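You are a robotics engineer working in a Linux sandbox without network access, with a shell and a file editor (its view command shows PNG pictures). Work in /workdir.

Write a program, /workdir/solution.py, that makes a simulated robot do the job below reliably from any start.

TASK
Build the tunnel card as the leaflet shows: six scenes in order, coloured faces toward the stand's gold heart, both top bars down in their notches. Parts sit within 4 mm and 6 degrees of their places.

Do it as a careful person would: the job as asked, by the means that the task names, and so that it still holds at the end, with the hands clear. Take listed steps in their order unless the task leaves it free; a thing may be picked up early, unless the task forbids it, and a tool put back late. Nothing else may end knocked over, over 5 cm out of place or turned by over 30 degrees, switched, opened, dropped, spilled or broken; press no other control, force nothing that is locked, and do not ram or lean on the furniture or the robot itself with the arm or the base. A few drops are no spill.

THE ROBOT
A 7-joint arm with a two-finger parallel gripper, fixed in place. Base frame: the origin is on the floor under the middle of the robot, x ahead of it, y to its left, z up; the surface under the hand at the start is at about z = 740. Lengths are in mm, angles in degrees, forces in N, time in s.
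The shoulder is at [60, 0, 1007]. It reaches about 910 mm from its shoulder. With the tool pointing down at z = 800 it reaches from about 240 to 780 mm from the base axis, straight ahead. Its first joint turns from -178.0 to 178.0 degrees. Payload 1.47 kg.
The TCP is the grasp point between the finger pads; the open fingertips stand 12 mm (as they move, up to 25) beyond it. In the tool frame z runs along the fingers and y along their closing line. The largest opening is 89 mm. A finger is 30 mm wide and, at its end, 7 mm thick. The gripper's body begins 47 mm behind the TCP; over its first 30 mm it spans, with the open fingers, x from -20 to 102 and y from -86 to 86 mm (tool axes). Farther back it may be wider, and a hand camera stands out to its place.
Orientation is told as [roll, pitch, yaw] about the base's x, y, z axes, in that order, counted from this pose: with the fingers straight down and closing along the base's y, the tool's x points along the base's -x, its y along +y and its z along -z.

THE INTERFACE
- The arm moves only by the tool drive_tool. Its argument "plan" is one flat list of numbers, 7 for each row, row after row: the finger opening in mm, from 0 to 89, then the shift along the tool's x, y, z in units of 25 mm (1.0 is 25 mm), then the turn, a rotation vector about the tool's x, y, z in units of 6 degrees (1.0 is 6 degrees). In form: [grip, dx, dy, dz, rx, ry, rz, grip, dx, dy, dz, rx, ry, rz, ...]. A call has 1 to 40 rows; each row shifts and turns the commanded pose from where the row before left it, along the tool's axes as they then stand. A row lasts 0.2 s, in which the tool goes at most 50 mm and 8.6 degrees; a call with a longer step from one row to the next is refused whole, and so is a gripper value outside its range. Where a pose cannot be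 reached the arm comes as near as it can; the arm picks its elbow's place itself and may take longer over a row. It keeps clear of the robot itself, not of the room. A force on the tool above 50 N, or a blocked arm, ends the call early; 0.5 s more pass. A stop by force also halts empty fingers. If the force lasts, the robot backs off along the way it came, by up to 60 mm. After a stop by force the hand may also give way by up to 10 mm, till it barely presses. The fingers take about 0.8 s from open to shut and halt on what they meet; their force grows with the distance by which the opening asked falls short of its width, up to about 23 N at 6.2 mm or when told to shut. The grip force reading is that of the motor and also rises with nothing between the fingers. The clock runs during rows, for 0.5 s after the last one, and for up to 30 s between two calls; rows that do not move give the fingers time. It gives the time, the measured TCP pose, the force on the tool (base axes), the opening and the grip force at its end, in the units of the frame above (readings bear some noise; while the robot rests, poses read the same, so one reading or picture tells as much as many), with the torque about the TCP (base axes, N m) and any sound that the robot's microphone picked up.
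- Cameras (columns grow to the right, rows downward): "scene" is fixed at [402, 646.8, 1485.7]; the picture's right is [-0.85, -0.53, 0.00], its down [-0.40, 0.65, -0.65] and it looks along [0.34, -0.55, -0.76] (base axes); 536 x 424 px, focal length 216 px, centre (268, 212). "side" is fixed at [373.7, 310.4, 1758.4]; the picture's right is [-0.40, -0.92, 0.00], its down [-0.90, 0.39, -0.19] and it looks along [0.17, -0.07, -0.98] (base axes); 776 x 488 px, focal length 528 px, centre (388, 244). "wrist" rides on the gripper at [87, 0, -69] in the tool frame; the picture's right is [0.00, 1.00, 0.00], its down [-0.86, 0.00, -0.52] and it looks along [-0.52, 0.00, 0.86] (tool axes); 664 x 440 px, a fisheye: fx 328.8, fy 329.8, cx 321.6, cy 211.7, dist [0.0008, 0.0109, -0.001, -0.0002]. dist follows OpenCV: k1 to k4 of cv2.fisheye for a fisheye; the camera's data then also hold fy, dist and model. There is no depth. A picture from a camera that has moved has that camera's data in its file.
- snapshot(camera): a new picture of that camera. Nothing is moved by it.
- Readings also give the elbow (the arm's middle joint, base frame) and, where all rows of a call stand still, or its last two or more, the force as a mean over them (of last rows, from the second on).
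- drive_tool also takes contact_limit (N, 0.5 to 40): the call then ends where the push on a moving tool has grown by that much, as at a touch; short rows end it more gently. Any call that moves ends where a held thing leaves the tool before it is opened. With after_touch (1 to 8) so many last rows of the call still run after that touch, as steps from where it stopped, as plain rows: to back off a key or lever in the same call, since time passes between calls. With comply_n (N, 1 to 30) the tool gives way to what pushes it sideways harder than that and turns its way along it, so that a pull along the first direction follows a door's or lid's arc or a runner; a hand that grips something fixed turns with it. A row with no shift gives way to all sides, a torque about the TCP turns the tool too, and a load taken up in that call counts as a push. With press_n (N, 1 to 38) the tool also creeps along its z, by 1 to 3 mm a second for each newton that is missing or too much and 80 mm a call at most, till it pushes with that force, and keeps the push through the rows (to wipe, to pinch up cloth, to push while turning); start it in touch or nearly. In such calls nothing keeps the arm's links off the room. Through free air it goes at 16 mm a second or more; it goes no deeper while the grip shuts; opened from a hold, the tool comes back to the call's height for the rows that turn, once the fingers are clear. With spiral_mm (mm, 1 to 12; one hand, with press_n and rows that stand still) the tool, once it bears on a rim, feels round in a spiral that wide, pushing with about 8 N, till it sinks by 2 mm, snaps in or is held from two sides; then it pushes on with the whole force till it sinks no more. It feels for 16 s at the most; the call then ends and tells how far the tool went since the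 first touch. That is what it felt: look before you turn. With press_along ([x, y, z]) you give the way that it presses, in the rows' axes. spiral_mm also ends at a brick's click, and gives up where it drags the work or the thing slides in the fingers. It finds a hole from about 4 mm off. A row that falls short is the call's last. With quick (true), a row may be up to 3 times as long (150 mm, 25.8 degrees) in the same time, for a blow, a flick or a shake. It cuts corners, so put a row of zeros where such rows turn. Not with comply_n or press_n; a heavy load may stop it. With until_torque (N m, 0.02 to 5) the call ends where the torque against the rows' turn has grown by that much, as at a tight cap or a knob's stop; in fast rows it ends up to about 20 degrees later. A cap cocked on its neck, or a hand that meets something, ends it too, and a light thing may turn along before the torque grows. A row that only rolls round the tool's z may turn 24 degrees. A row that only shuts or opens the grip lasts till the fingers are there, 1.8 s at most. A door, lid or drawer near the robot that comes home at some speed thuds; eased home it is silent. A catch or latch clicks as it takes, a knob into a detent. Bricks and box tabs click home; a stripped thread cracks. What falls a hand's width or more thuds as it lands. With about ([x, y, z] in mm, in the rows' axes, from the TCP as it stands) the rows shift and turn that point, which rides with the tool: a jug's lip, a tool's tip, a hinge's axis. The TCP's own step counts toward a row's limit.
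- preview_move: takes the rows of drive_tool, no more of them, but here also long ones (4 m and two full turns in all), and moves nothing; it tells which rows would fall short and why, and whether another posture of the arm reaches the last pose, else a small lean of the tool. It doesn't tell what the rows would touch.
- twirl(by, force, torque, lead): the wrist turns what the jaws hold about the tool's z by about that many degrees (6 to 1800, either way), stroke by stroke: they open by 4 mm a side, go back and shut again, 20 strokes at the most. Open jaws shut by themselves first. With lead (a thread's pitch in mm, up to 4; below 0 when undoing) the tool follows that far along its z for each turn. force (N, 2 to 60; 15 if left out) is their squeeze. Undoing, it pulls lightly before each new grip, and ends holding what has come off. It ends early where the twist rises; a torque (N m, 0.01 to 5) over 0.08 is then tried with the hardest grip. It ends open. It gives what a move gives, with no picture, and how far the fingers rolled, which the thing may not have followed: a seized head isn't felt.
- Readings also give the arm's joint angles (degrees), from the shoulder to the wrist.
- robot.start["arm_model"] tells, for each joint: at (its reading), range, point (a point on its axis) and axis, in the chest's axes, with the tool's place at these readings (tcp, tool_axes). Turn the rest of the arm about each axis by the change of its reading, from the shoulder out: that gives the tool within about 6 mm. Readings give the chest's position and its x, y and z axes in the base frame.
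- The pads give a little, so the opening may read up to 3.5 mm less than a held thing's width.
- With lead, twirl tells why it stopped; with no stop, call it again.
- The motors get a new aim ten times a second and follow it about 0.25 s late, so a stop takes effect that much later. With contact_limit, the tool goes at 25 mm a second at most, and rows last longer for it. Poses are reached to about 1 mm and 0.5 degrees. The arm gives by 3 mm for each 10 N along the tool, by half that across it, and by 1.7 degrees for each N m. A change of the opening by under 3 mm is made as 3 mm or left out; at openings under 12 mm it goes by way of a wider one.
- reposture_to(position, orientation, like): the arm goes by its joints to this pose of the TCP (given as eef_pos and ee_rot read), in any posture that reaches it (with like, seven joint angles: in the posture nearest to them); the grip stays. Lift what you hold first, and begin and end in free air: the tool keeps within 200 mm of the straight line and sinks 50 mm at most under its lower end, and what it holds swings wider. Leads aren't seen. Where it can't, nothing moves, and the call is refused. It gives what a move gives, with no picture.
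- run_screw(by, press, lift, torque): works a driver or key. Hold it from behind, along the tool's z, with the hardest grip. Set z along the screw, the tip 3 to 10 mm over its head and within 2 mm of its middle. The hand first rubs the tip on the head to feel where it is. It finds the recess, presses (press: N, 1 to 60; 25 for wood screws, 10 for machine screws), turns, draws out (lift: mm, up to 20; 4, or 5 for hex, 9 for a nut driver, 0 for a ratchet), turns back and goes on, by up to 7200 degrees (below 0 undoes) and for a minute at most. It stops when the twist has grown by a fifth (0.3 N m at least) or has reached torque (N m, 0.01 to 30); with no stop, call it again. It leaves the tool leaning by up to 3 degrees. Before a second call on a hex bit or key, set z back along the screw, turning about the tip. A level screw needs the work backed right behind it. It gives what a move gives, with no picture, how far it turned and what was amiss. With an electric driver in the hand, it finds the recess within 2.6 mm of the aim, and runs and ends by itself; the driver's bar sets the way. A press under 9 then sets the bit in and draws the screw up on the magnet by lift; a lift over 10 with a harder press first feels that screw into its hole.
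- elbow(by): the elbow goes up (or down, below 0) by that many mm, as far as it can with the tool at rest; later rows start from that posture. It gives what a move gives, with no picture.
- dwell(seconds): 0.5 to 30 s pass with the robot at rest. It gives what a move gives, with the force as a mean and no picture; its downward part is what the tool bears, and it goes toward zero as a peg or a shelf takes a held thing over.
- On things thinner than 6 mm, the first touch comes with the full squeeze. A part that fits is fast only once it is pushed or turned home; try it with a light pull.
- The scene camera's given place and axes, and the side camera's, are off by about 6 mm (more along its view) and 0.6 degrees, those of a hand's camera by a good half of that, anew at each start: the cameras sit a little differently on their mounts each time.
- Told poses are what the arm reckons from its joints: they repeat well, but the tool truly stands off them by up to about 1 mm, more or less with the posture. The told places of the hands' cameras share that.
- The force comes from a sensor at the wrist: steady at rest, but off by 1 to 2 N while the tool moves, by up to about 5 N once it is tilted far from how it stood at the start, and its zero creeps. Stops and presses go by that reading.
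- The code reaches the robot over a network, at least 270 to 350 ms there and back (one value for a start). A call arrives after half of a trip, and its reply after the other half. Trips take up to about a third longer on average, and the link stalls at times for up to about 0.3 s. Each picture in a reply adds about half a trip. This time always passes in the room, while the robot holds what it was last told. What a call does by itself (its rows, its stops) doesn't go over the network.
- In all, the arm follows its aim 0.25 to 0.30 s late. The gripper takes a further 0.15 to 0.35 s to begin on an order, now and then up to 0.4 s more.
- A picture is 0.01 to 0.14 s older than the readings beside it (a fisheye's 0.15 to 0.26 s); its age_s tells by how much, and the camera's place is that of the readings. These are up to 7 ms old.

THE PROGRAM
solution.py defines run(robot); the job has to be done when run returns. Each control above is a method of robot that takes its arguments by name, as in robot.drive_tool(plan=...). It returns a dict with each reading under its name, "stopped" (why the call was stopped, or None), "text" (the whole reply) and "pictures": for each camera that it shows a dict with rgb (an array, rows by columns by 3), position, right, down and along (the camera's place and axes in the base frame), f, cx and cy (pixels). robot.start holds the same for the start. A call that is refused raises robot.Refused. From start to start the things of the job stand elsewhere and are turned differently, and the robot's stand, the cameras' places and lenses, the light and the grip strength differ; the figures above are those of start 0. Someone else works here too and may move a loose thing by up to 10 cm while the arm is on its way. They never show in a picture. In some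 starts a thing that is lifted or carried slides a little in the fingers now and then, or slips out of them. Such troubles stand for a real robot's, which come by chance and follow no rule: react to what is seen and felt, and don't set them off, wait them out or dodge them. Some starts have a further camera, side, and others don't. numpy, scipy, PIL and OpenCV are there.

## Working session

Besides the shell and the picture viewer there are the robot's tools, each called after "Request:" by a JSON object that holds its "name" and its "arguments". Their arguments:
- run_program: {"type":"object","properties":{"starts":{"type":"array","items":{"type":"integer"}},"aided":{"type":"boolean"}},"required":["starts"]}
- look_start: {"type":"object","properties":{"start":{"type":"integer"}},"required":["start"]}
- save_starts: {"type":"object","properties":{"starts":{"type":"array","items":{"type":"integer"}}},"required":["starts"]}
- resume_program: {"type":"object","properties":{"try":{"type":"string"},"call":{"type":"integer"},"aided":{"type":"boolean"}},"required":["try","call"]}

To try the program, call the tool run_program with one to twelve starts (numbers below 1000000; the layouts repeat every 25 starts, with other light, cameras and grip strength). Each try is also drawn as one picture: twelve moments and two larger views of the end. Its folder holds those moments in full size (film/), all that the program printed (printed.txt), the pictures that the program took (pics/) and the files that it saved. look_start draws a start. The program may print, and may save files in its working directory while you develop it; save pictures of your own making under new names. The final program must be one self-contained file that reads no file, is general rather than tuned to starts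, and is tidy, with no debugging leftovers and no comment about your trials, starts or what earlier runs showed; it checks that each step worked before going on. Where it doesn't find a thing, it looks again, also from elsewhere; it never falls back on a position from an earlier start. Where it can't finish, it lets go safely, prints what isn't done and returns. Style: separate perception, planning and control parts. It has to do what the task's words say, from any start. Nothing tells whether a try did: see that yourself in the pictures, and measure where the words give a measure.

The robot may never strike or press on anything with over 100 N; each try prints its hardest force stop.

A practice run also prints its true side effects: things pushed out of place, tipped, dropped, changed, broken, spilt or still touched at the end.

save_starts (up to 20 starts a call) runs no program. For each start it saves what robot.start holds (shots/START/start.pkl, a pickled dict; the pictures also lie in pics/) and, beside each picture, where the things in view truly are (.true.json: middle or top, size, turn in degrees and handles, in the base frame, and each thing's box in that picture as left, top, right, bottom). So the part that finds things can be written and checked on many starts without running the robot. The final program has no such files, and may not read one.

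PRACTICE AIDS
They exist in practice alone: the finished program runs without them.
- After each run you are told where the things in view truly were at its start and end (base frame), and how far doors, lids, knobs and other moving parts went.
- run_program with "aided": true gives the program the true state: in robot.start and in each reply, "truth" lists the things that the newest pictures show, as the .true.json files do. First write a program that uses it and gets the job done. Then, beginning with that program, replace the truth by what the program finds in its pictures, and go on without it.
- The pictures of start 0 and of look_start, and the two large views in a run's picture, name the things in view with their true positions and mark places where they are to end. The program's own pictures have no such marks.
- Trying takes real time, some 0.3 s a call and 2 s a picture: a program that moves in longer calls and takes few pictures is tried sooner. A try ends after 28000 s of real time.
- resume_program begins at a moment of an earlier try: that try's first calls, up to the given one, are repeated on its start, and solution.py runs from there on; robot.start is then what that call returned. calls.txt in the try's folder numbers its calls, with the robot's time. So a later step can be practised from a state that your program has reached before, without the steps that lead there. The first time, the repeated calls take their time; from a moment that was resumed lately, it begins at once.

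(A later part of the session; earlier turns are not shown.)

View /workdir/pics/all_side.png

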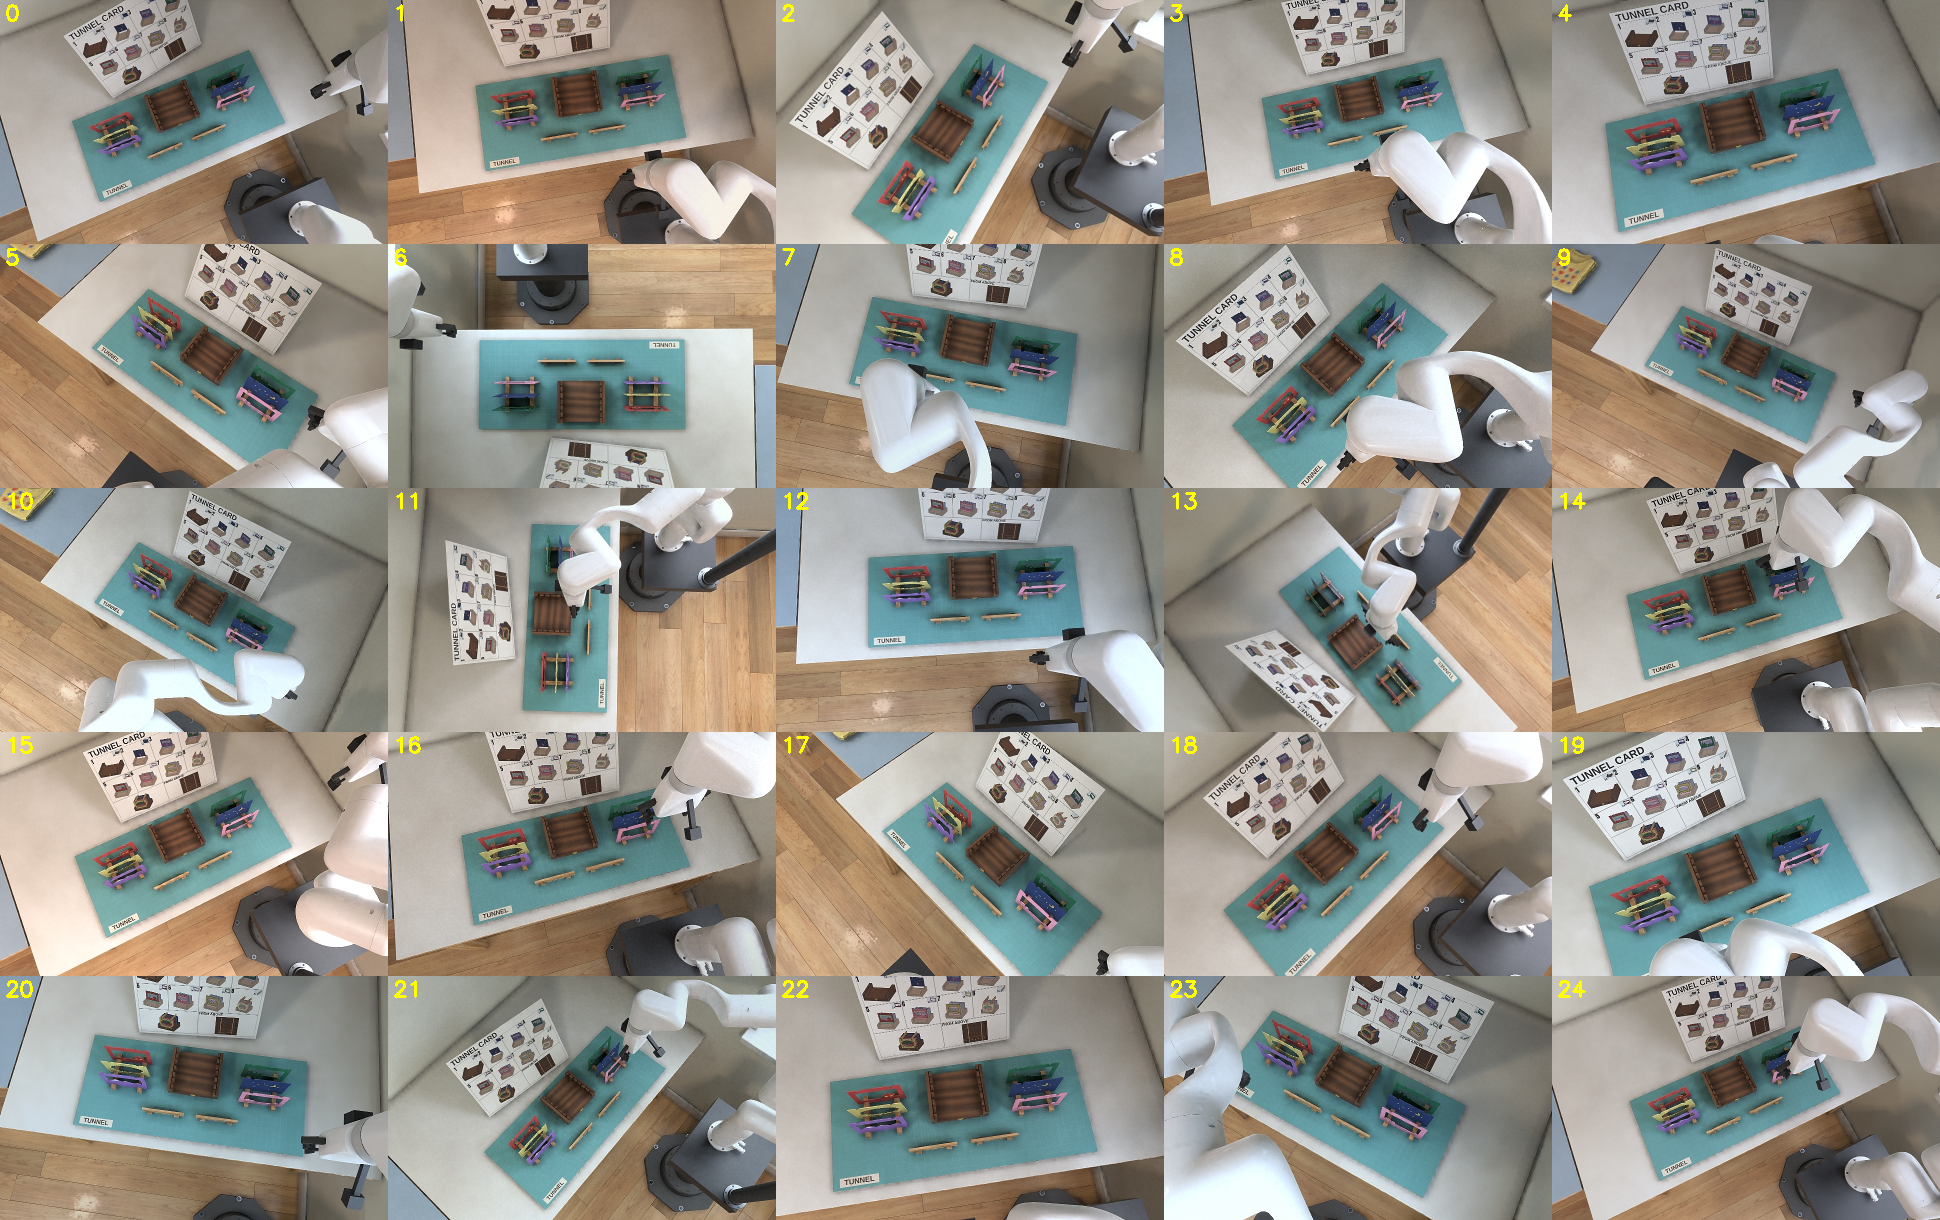

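View /workdir/pics/all_scene.png

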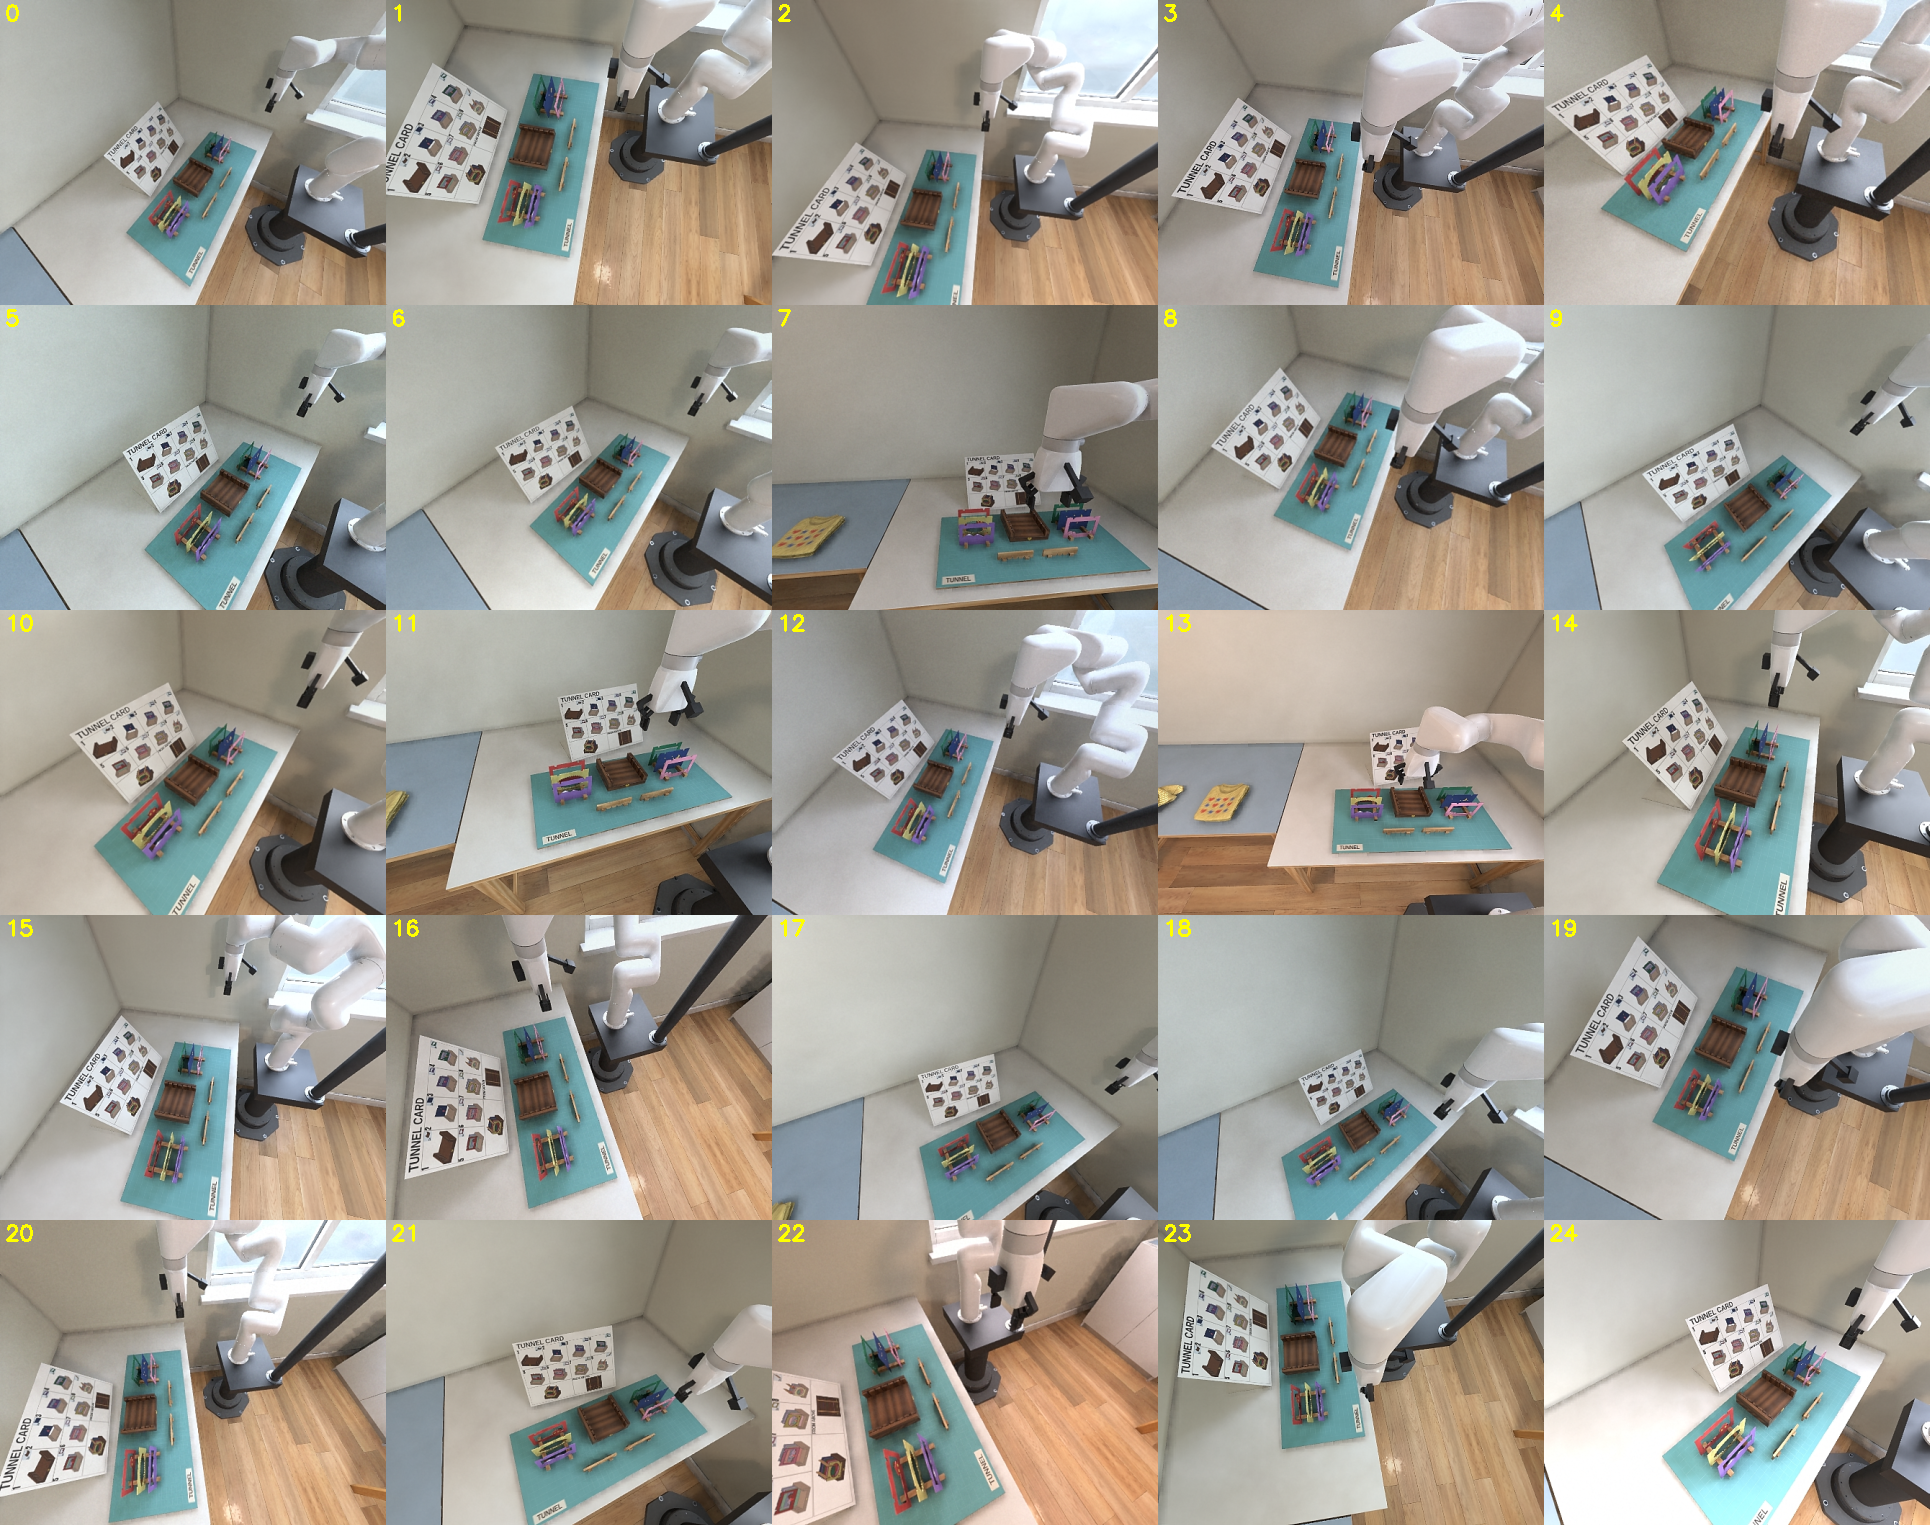

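```bash
cd /workdir; python3 - <<'E'
import cv2,numpy as np,pickle
d=pickle.load(open(f'shots/4/start.pkl','rb'))
im=d['pictures']['side']['rgb'][...,::-1]
cv2.imwrite('pics/a.png',cv2.resize(im[0:220,100:470],None,fx=4,fy=4,interpolation=cv2.INTER_CUBIC))
cv2.imwrite('pics/b.png',cv2.resize(im[160:400,120:600],None,fx=3.2,fy=3.2,interpolation=cv2.INTER_CUBIC))
E
```

```text
(no output)
```

View /workdir/pics/a.png

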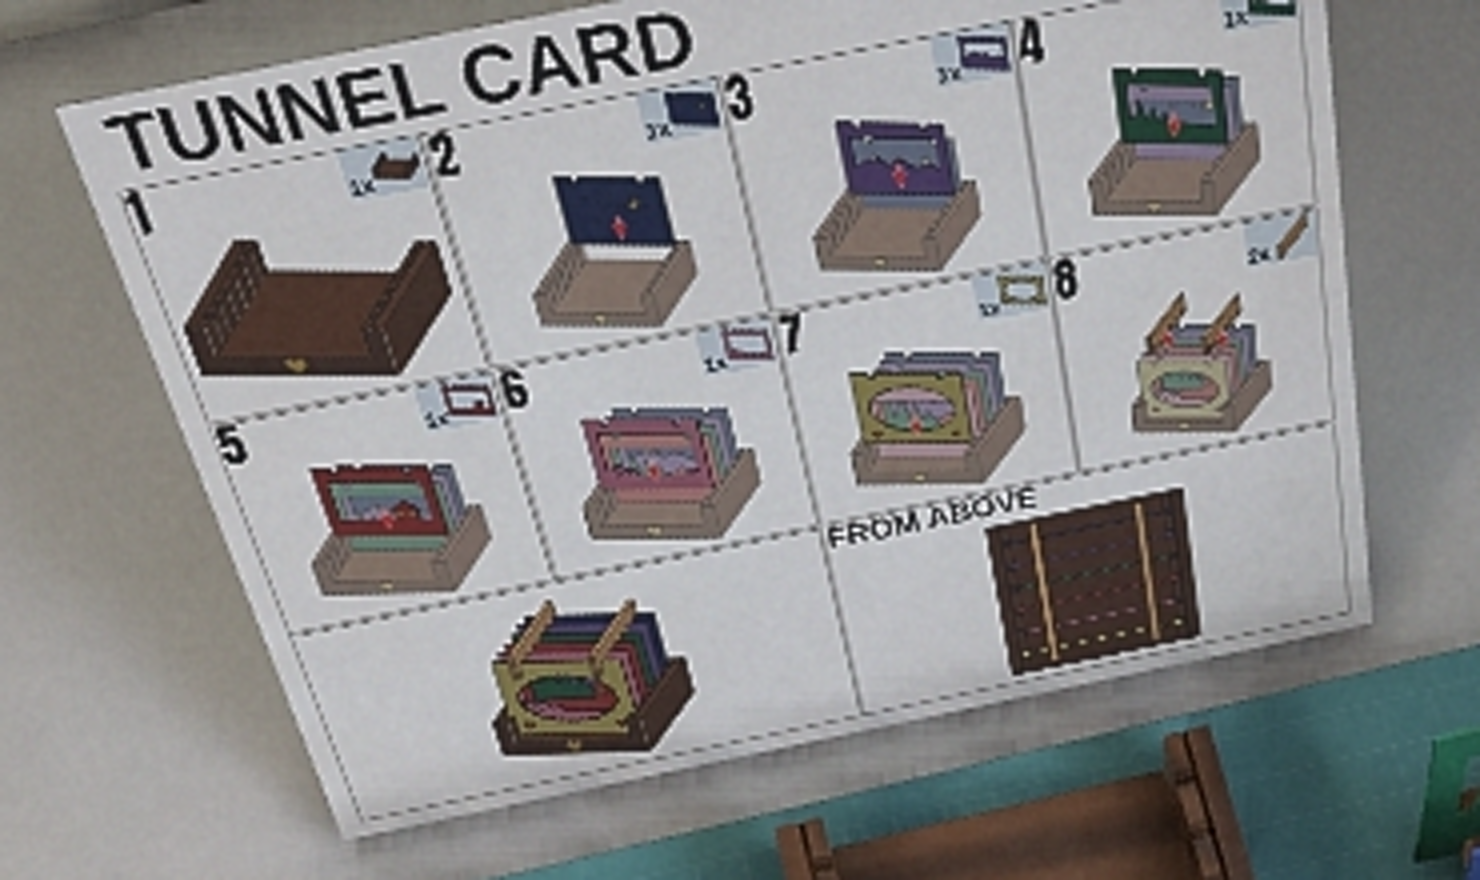

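View /workdir/pics/b.png

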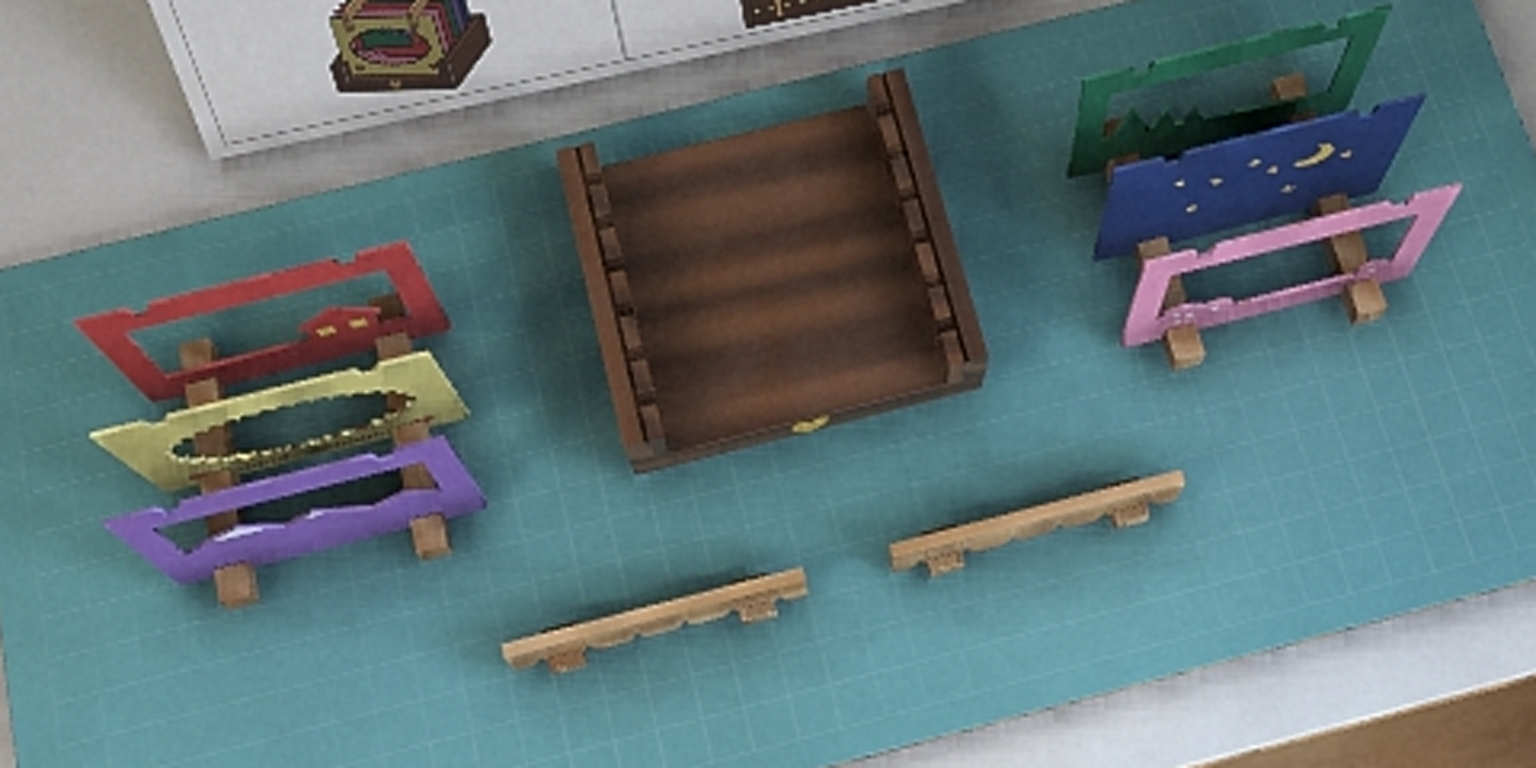

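```bash
mkdir -p /workdir/dev; cd /workdir; cat > dev/base.py <<'E'
import numpy as np, time, pickle
from scipy.spatial.transform import Rotation as Rot
R0=np.diag([-1.,1,-1])
def rpy(r,p,y): return Rot.from_euler('xyz',[r,p,y],degrees=True).as_matrix()@R0
def Rx(a): return Rot.from_euler('x',a,degrees=True).as_matrix()
def Ry(a): return Rot.from_euler('y',a,degrees=True).as_matrix()
def Rz(a): return Rot.from_euler('z',a,degrees=True).as_matrix()
class A:
    def __init__(s,robot):
        s.r=robot; s.last=robot.start; s.grip=s.last['gripper_width']
    @property
    def p(s): return np.array(s.last['eef_pos'],float)
    @property
    def R(s): return rpy(*s.last['ee_rot'])
    def rows(s,p,R,grip,step=35,turn=7,p0=None,Ra=None):
        p0=s.p if p0 is None else p0; Ra=s.R if Ra is None else Ra
        rv=Rot.from_matrix(Ra.T@R).as_rotvec(degrees=True)
        n=int(max(1,np.ceil(np.linalg.norm(p-p0)/step),np.ceil(np.linalg.norm(rv)/turn)))
        out=[];Rc=Ra
        for i in range(n):
            out.append([grip,*(Rc.T@(p-p0)/n/25),*(rv/n/6)])
            Rc=Rc@Rot.from_rotvec(rv/n,degrees=True).as_matrix()
        return out
    def go(s,p,R,grip=None,step=35,turn=7,still=0,**k):
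        if grip is not None: s.grip=grip
        p=np.array(p,float)
        rows=s.rows(p,R,s.grip,step,turn)+[[s.grip,0,0,0,0,0,0]]*still
        for i in range(0,len(rows),40):
            s.last=s.r.drive_tool(plan=[float(x) for r in rows[i:i+40] for x in r],**k)
        e=s.p-p; er=Rot.from_matrix(s.R@R.T).as_rotvec(degrees=True)
        print('go',p.round(1),'err',e.round(1),er.round(1),'t',s.last['time'],'F',s.last['contact_force'],'w',s.last['gripper_width'],'j',s.last['joint angles'],s.last['stopped'],list(s.last.get('pictures',{})))
        return s.last
E
cat dev/base.py > solution.py; cat >> solution.py <<'E'
def run(robot):
    a=A(robot)
    print(robot.start.get('truth'))
    c=np.array([532,190,0.])
    def shot(name,p,R):
        a.go(c+p,R,still=2)
        r=robot.snapshot(camera='wrist')
        pickle.dump((r['pictures']['wrist'],r['eef_pos'],r['ee_rot'],r.get('truth')),open(name+'.pkl','wb'))
        return r
    r=shot('s0',[-100,0,1000],rpy(0,0,-30))
    print(r['text']); print(a.last['text']); print(a.last.keys())
    a.go(c+[-100,0,1000],rpy(0,0,-10))
    shot('s1',[-100,0,900],rpy(0,0,-10))
    shot('s2',[-60,0,950],rpy(0,0,-45))
    shot('s3',[0,0,950],rpy(0,0,-90))
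    shot('s4',[0,-30,850],rpy(0,0,-90))
    shot('s5',[0,-70,835],rpy(0,0,-90))
    shot('s6',[0,-60,850],Rx(31)@rpy(0,0,-90))
    shot('s7',[0,-100,850],Rx(31)@rpy(0,0,-90))
    shot('s8',[0,30,850],Rx(31)@rpy(0,0,-90))
    shot('s9',[0,-30,930],Rx(31)@rpy(0,0,-90))
    shot('s10',[-23,200,930],Rx(31)@rpy(0,0,-90))
    shot('s11',[-23,225,900],rpy(0,0,-90))
    shot('s12',[-145,88,900],rpy(0,0,-90))
    shot('s13',[-145,88,830],rpy(0,0,-90))
    shot('s14',[-145,-88,830],rpy(0,0,-90))
    shot('s15',[-145,-88,930],rpy(0,0,-90))
    shot('s16',[-23,-225,930],rpy(0,0,-90))
    shot('s17',[-100,-225,930],rpy(0,0,-45))
E
```

```text
(no output)
```

Request:
{"name": "run_program", "arguments": {"starts": [14], "aided": true}}

```text
start 14: the program crashed; ended at 3 s after 2 calls; force stops 0; side effects: none; picture: runs/004_start14/film.png
truly, at the start (base frame, mm): sky scene card middle [509.0, -35.0, 801.0], turned -90.0 degrees; mountain scene card middle [464.0, 415.0, 801.0], turned -90.0 degrees; forest scene card middle [554.0, -35.0, 801.0], turned -90.0 degrees; cottage scene card middle [554.0, 415.0, 801.0], turned -90.0 degrees; garden scene card middle [464.0, -35.0, 801.0], turned -90.0 degrees; window scene card middle [505.0, 415.0, 802.0], turned -90.0 degrees; notched top bar middle [387.0, 278.0, 765.0], turned 0.0 degrees; notched top bar middle [387.0, 102.0, 765.0], turned 0.0 degrees; grooved card stand middle [532.0, 190.0, 775.0], turned -90.0 degrees; teal work board middle [472.0, 190.0, 752.0], turned -90.0 degrees; tunnel card leaflet middle [770.0, 149.0, 873.0], turned -86.0 degrees
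truly, at the end (base frame, mm): sky scene card middle [509.0, -35.0, 801.0], turned -90.0 degrees; mountain scene card middle [464.0, 415.0, 801.0], turned -90.0 degrees; forest scene card middle [554.0, -35.0, 801.0], turned -90.0 degrees; cottage scene card middle [554.0, 415.0, 801.0], turned -90.0 degrees; garden scene card middle [464.0, -35.0, 801.0], turned -90.0 degrees; window scene card middle [505.0, 415.0, 802.0], turned -90.0 degrees; notched top bar middle [387.0, 278.0, 765.0], turned 0.0 degrees; notched top bar middle [387.0, 102.0, 765.0], turned 0.0 degrees; grooved card stand middle [532.0, 190.0, 775.0], turned -90.0 degrees; teal work board middle [472.0, 190.0, 752.0], turned -90.0 degrees; tunnel card leaflet middle [770.0, 149.0, 873.0], turned -86.0 degrees
[{'name': 'sky scene card', 'centre': [509.0, -35.0, 801.0], 'size': [144.0, 2.0, 105.0], 'yaw': -90.0, 'tilt': 2, 'foot_top_z': [749.0, 854.0]}, {'name': 'mountain scene card', 'centre': [464.0, 415.0, 801.0], 'size': [144.0, 2.0, 105.0], 'yaw': -90.0, 'tilt': 2, 'foot_top_z': [749.0, 854.0]}, {'name': 'forest scene card', 'centre': [554.0, -35.0, 801.0], 'size': [144.0, 2.0, 105.0], 'yaw': -90.0, 'tilt': 2, 'foot_top_z': [749.0, 854.0]}, {'name': 'cottage scene card', 'centre': [554.0, 415.0, 801.0], 'size': [144.0, 2.0, 105.0], 'yaw': -90.0, 'tilt': 2, 'foot_top_z': [749.0, 854.0]}, {'name': 'garden scene card', 'centre': [464.0, -35.0, 801.0], 'size': [144.0, 2.0, 105.0], 'yaw': -90.0, 'tilt': 2, 'foot_top_z': [749.0, 854.0]}, {'name': 'window scene card', 'centre': [505.0, 415.0, 802.0], 'size': [144.0, 2.0, 105.0], 'yaw': -90.0, 'tilt': 2, 'foot_top_z': [749.0, 854.0]}, {'name': 'notched top bar', 'centre': [387.0, 278.0, 765.0], 'size': [6.0, 136.0, 32.0], 'yaw': 0.0, 'tilt': 0, 'foot_top_z':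 [749.0, 781.0]}, {'name': 'notched top bar', 'centre': [387.0, 102.0, 765.0], 'size': [6.0, 136.0, 32.0], 'yaw': 0.0, 'tilt': 0, 'foot_top_z': [749.0, 781.0]}, {'name': 'grooved card stand', 'centre': [532.0, 190.0, 775.0], 'size': [168.0, 148.0, 52.0], 'yaw': -90.0, 'tilt': 0, 'foot_top_z': [749.0, 801.0]}, {'name': 'teal work board', 'centre': [472.0, 190.0, 752.0], 'size': [760.0, 330.0, 25.0], 'yaw': -90.0, 'tilt': 0, 'foot_top_z': [740.0, 765.0]}, {'name': 'tunnel card leaflet', 'centre': [770.0, 149.0, 873.0], 'size': [420.0, 193.0, 265.0], 'yaw': -86.0, 'tilt': 0, 'foot_top_z': [740.0, 1005.0]}]
go [ 432.  190. 1000.] err [ 0.1 -0.4  0.1] [-0.2  0.1 -0.1] t 2.2 F [0.1, 0.2, 0.0] w 88.8 j [92.4, -22.2, -57.4, 122.4, -19.8, 71.3, -106.2] None []
Traceback (most recent call last):
  File "solution.py", line 42, in run
    r=shot('s0',[-100,0,1000],rpy(0,0,-30))
  File "solution.py", line 40, in shot
    pickle.dump((r['pictures']['wrist'],r['eef_pos'],r['ee_rot'],r.get('truth')),open(name+'.pkl','wb'))
                                        ~^^^^^^^^^^^
KeyError: 'eef_pos'
```

```bash
cd /workdir; sed -i "s/r\['eef_pos'\],r\['ee_rot'\],r.get('truth')/a.last['eef_pos'],a.last['ee_rot'],r.get('truth')/; s/print(robot.start.get('truth'))/pass/" solution.py; ls runs/004_start14 runs/004_start14/*
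```

```text
runs/004_start14/calls.txt
runs/004_start14/film.png
runs/004_start14/printed.txt
runs/004_start14/solution.py

runs/004_start14:
calls.txt
film
film.png
pics
printed.txt
solution.py

runs/004_start14/film:
00_0s.png
01_0s.png
02_0s.png
03_0s.png
04_0s.png
05_0s.png
06_3s.png
07_3s.png
08_3s.png
09_3s.png
10_3s.png
11_3s.png

runs/004_start14/pics:
000_scene.json
000_scene.png
000_side.json
000_side.png
000_wrist.json
000_wrist.png
002_wrist.json
002_wrist.png
```

Request:
{"name": "run_program", "arguments": {"starts": [14], "aided": true}}

```text
start 14: the program ran to its end; ended at 50 s after 37 calls; force stops 0; side effects: none; picture: runs/005_start14/film.png
truly, at the start (base frame, mm): sky scene card middle [509.0, -35.0, 801.0], turned -90.0 degrees; mountain scene card middle [464.0, 415.0, 801.0], turned -90.0 degrees; forest scene card middle [554.0, -35.0, 801.0], turned -90.0 degrees; cottage scene card middle [554.0, 415.0, 801.0], turned -90.0 degrees; garden scene card middle [464.0, -35.0, 801.0], turned -90.0 degrees; window scene card middle [505.0, 415.0, 802.0], turned -90.0 degrees; notched top bar middle [387.0, 278.0, 765.0], turned 0.0 degrees; notched top bar middle [387.0, 102.0, 765.0], turned 0.0 degrees; grooved card stand middle [532.0, 190.0, 775.0], turned -90.0 degrees; teal work board middle [472.0, 190.0, 752.0], turned -90.0 degrees; tunnel card leaflet middle [770.0, 149.0, 873.0], turned -86.0 degrees
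truly, at the end (base frame, mm): sky scene card middle [509.0, -35.0, 801.0], turned -90.0 degrees; mountain scene card middle [464.0, 415.0, 801.0], turned -90.0 degrees; forest scene card middle [554.0, -35.0, 801.0], turned -90.0 degrees; cottage scene card middle [554.0, 415.0, 801.0], turned -90.0 degrees; garden scene card middle [464.0, -35.0, 801.0], turned -90.0 degrees; window scene card middle [505.0, 415.0, 802.0], turned -90.0 degrees; notched top bar middle [387.0, 278.0, 765.0], turned 0.0 degrees; notched top bar middle [387.0, 102.0, 765.0], turned 0.0 degrees; teal work board middle [472.0, 190.0, 752.0], turned -90.0 degrees; grooved card stand middle [532.0, 190.0, 775.0], turned -90.0 degrees; tunnel card leaflet middle [770.0, 149.0, 873.0], turned -86.0 degrees
. 190. 900.] err [ 0.2  0.3 -0.2] [ 0.1  0.1 -0. ] t 6.0 F [-0.1, 0.2, 0.1] w 88.8 j [103.6, -18.0, -73.8, 133.3, -21.4, 53.8, -126.4] None []
go [472. 190. 950.] err [ 0.  -0.3  0. ] [ 0.1 -0.1  0. ] t 8.9 F [-0.1, 0.2, -0.1] w 88.8 j [101.0, -7.9, -74.0, 122.1, -8.6, 60.2, -103.5] None []
go [532. 190. 950.] err [ 0.2  0.3 -0.4] [-0.2  0.2  0.1] t 12.2 F [-0.1, 0.1, 0.0] w 88.8 j [85.1, 21.9, -71.0, 108.7, 22.6, 65.9, -84.4] None []
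go [532. 160. 850.] err [-0.1 -0.7  1. ] [-0.1  0.1 -0.2] t 14.5 F [0.1, 0.4, 0.1] w 88.8 j [77.1, 28.7, -63.4, 118.2, 32.5, 52.9, -94.0] None []
go [532. 120. 835.] err [0.3 0.5 0.3] [ 0.  -0.4  0.2] t 16.6 F [0.3, 0.2, -0.1] w 88.8 j [73.2, 27.8, -62.3, 121.8, 33.1, 49.1, -99.2] None []
go [532. 130. 850.] err [ 0.4  0.5 -0.8] [ 0.3  0.3 -0. ] t 19.4 F [0.1, 0.5, -0.1] w 88.8 j [51.6, 21.0, -51.1, 122.5, 58.2, 60.0, -125.5] None []
go [532.  90. 850.] err [-0.1 -0.6  0.3] [-0.4  0.1  0.1] t 21.5 F [-0.1, 0.6, 0.0] w 88.8 j [49.0, 21.3, -53.7, 122.5, 56.4, 62.5, -128.9] None []
go [532. 220. 850.] err [0.3 0.2 0.7] [ 0.3  0.1 -0.2] t 24.1 F [0.0, 0.6, -0.2] w 88.8 j [59.1, 22.2, -47.3, 120.5, 62.1, 54.7, -117.5] None []
go [532. 160. 930.] err [-0.9 -0.2 -0.4] [-0.2 -0.1  0.1] t 26.4 F [0.0, 0.7, -0.3] w 88.8 j [58.9, 9.3, -54.0, 120.3, 45.3, 60.2, -110.3] None []
go [509. 390. 930.] err [0.1 0.6 0.3] [ 0.2 -0.2 -0.1] t 29.6 F [0.3, 0.6, -0.2] w 88.8 j [72.7, 21.0, -43.6, 108.7, 55.3, 51.1, -91.4] None []
go [509. 415. 900.] err [ 0.6 -0.7 -0.5] [-0.2  0.  -0.1] t 32.3 F [0.3, 0.3, -0.1] w 88.8 j [77.7, 40.7, -48.7, 84.4, 31.5, 69.3, -65.3] None []
go [387. 278. 900.] err [ 0.6 -0.2  0.7] [ 0.1 -0.1  0.3] t 35.3 F [0.1, 0.3, 0.0] w 88.8 j [109.7, -7.8, -68.2, 131.7, -9.2, 51.5, -42.9] None []
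go [387. 278. 830.] err [ 0.1  0.2 -0.2] [-0.1  0.1 -0. ] t 37.6 F [-0.3, 0.2, 0.1] w 88.8 j [107.3, 13.3, -67.0, 135.4, 18.8, 41.0, -63.6] None []
go [387. 102. 830.] err [-0.6  0.1  0. ] [ 0.   0.1 -0.1] t 40.6 F [-0.2, 0.2, -0.3] w 88.8 j [82.1, -24.2, -67.4, 151.8, -33.5, 43.3, -47.6] None []
go [387. 102. 930.] err [-0.7 -0.7 -0.8] [ 0.1 -0.2 -0.1] t 43.0 F [-0.1, 0.5, 0.0] w 88.8 j [74.3, -37.3, -51.5, 143.9, -31.5, 64.9, -46.1] None []
go [509. -35. 930.] err [ 1.3  0.7 -0.4] [ 0.1  0.1 -0.1] t 45.9 F [0.0, 0.6, 0.0] w 88.8 j [88.4, -28.4, -84.5, 122.7, -31.6, 64.1, -70.2] None []
go [432. -35. 930.] err [ 0.  -0.3  0.1] [-0.1 -0.1  0.1] t 49.1 F [-0.2, 0.5, -0.1] w 88.8 j [71.7, -46.6, -65.8, 136.6, -43.9, 72.8, -104.5] None []
```

```bash
cd /workdir; ls runs/005_start14 runs/005_start14/pics | tr '\n' ' '; head -c 1800 runs/005_start14/printed.txt; cat > dev/mont.py <<'E'
import cv2,sys,pickle,numpy as np
def load(f):
    if f.endswith('.pkl'): return pickle.load(open(f,'rb'))[0]['rgb'][...,::-1].copy()
    return cv2.imread(f)
out,cols,sc=sys.argv[1],int(sys.argv[2]),float(sys.argv[3])
ims=[]
for f in sys.argv[4:]:
    im=cv2.resize(load(f),None,fx=sc,fy=sc,interpolation=cv2.INTER_CUBIC if sc>1 else cv2.INTER_AREA)
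    cv2.putText(im,f.split('/')[-1],(5,18),0,0.6,(0,255,255),2); ims.append(im)
h=max(i.shape[0] for i in ims); w=max(i.shape[1] for i in ims)
ims=[cv2.copyMakeBorder(i,0,h-i.shape[0],0,w-i.shape[1],0) for i in ims]
while len(ims)%cols: ims.append(np.zeros_like(ims[0]))
cv2.imwrite(out,np.vstack([np.hstack(ims[i:i+cols]) for i in range(0,len(ims),cols)]))
E
r=runs/005_start14; python3 dev/mont.py pics/a.png 3 1 $r/s{0,1,2,3,4,5,6,7,8}.pkl;  python3 dev/mont.py pics/b.png 3 1 $r/s{9,10,11,12,13,14,15,16,17}.pkl
```

```text
runs/005_start14: calls.txt film film.png pics printed.txt s0.pkl s1.pkl s10.pkl s11.pkl s12.pkl s13.pkl s14.pkl s15.pkl s16.pkl s17.pkl s2.pkl s3.pkl s4.pkl s5.pkl s6.pkl s7.pkl s8.pkl s9.pkl solution.py  runs/005_start14/pics: 000_scene.json 000_scene.png 000_side.json 000_side.png 000_wrist.json 000_wrist.png 002_wrist.json 002_wrist.png 006_wrist.json 006_wrist.png 008_wrist.json 008_wrist.png 011_wrist.json 011_wrist.png 013_wrist.json 013_wrist.png 015_wrist.json 015_wrist.png 018_wrist.json 018_wrist.png 020_wrist.json 020_wrist.png 022_wrist.json 022_wrist.png 025_wrist.json 025_wrist.png 028_wrist.json 028_wrist.png 030_wrist.json 030_wrist.png 033_wrist.json 033_wrist.png 035_wrist.json 035_wrist.png 038_wrist.json 038_wrist.png 040_wrist.json 040_wrist.png 043_wrist.json 043_wrist.png 045_wrist.json 045_wrist.png go [ 432.  190. 1000.] err [-0.2  0.1  0.4] [-0.1 -0.  -0. ] t 2.2 F [0.0, -0.1, 0.0] w 88.8 j [92.1, -22.3, -57.1, 122.5, -19.8, 71.2, -106.3] None []
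taken
time: 2.2
eef_pos: [431.8, 190.1, 1000.4]
ee_rot: [-0.1, -0.1, -30.0]
contact_force: [0.0, -0.1, 0.0]
mean force: [-0.05, 0.5, -0.01]
wrist_torque: [0.02, 0.01, 0.0]
gripper_width: 88.8
gripper_force: 0.0
joint angles: [92.1, -22.3, -57.1, 122.5, -19.8, 71.2, -106.3]
elbow: [107.1, -82.9, 1289.0]
joints allow a turn about the tool's z of: [290.0, -100.0]
chest position: [0.1, -0.1, 1007.1]
chest axes: [[1.0, 0.0, 0.0], [0.0, 1.0, 0.0], [0.0, 0.0, 1.0]]
dict_keys(['stopped', 'text', 'time', 'eef_pos', 'ee_rot', 'contact_force', 'mean force', 'wrist_torque', 'gripper_width', 'gripper_force', 'joint angles', 'elbow', "joints allow a turn about the tool's z of", 'chest position', 'chest axes', 'truth', 'pictures'])
go [ 432.  190. 1000.] err [-0.3 -0.5  0.3] [0.1 0.1 0.1] t 4.1 F [-0.5, 0.5, 0.2] w 88.8 j [96.5, -25.4, -60.2, 122.4, -22.9, 72.3, -124.0] None []
go [432. 190. 900.] err [ 0.2  0.3 -0.2] [ 0.1  0.1 -0. ] t 6.0 F [-0.1, 0.2, 0.1] w 88.8 j [103.6, -18.0, -73.8, 133.3, -21.4, 53.8, -126.4] None []
go [472. 190. 950.] err [ 0.  -0.3  0. ] [ 0.1 -0.1  0. ] t 8.9 F [-0.1, 0.2, -0.1] w 88.8 j [101.0, -7.9, -74.0, 122.1, -8.6, 60.2, -103.5] None []
go [532. 190. 950.] err [ 0.2  0.3 -0.4] [-0.2  0.2  0.1] t 12.2 F [-0.1, 0.1, 0.0] w 88.8 j [85.1, 21.9, -71.0, 108.7, 22.6, 65.9, -84.4] None []
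go [532. 160. 850.] err [-0.1 -0.7  1. ] [-0.1  0.1 -0.2] t 14.5 F [0.1, 0.4, 0.1] w 88.8 j [77.1, 28.7, -63.4, 118.2, 32.5, 52.9, -94.0] None []
go [532. 120. 835.] err [0.3 0.5 0.3] [ 0.  -0.4  0.2] t 16.6 F [0.3, 0.2, -0.1] w 88.8 j [73.2, 27.8, -62.3, 121.8, 33.1, 49.1, -99.2] None []
go [532. 130. 850.] err [ 0.4  0.5 -
```

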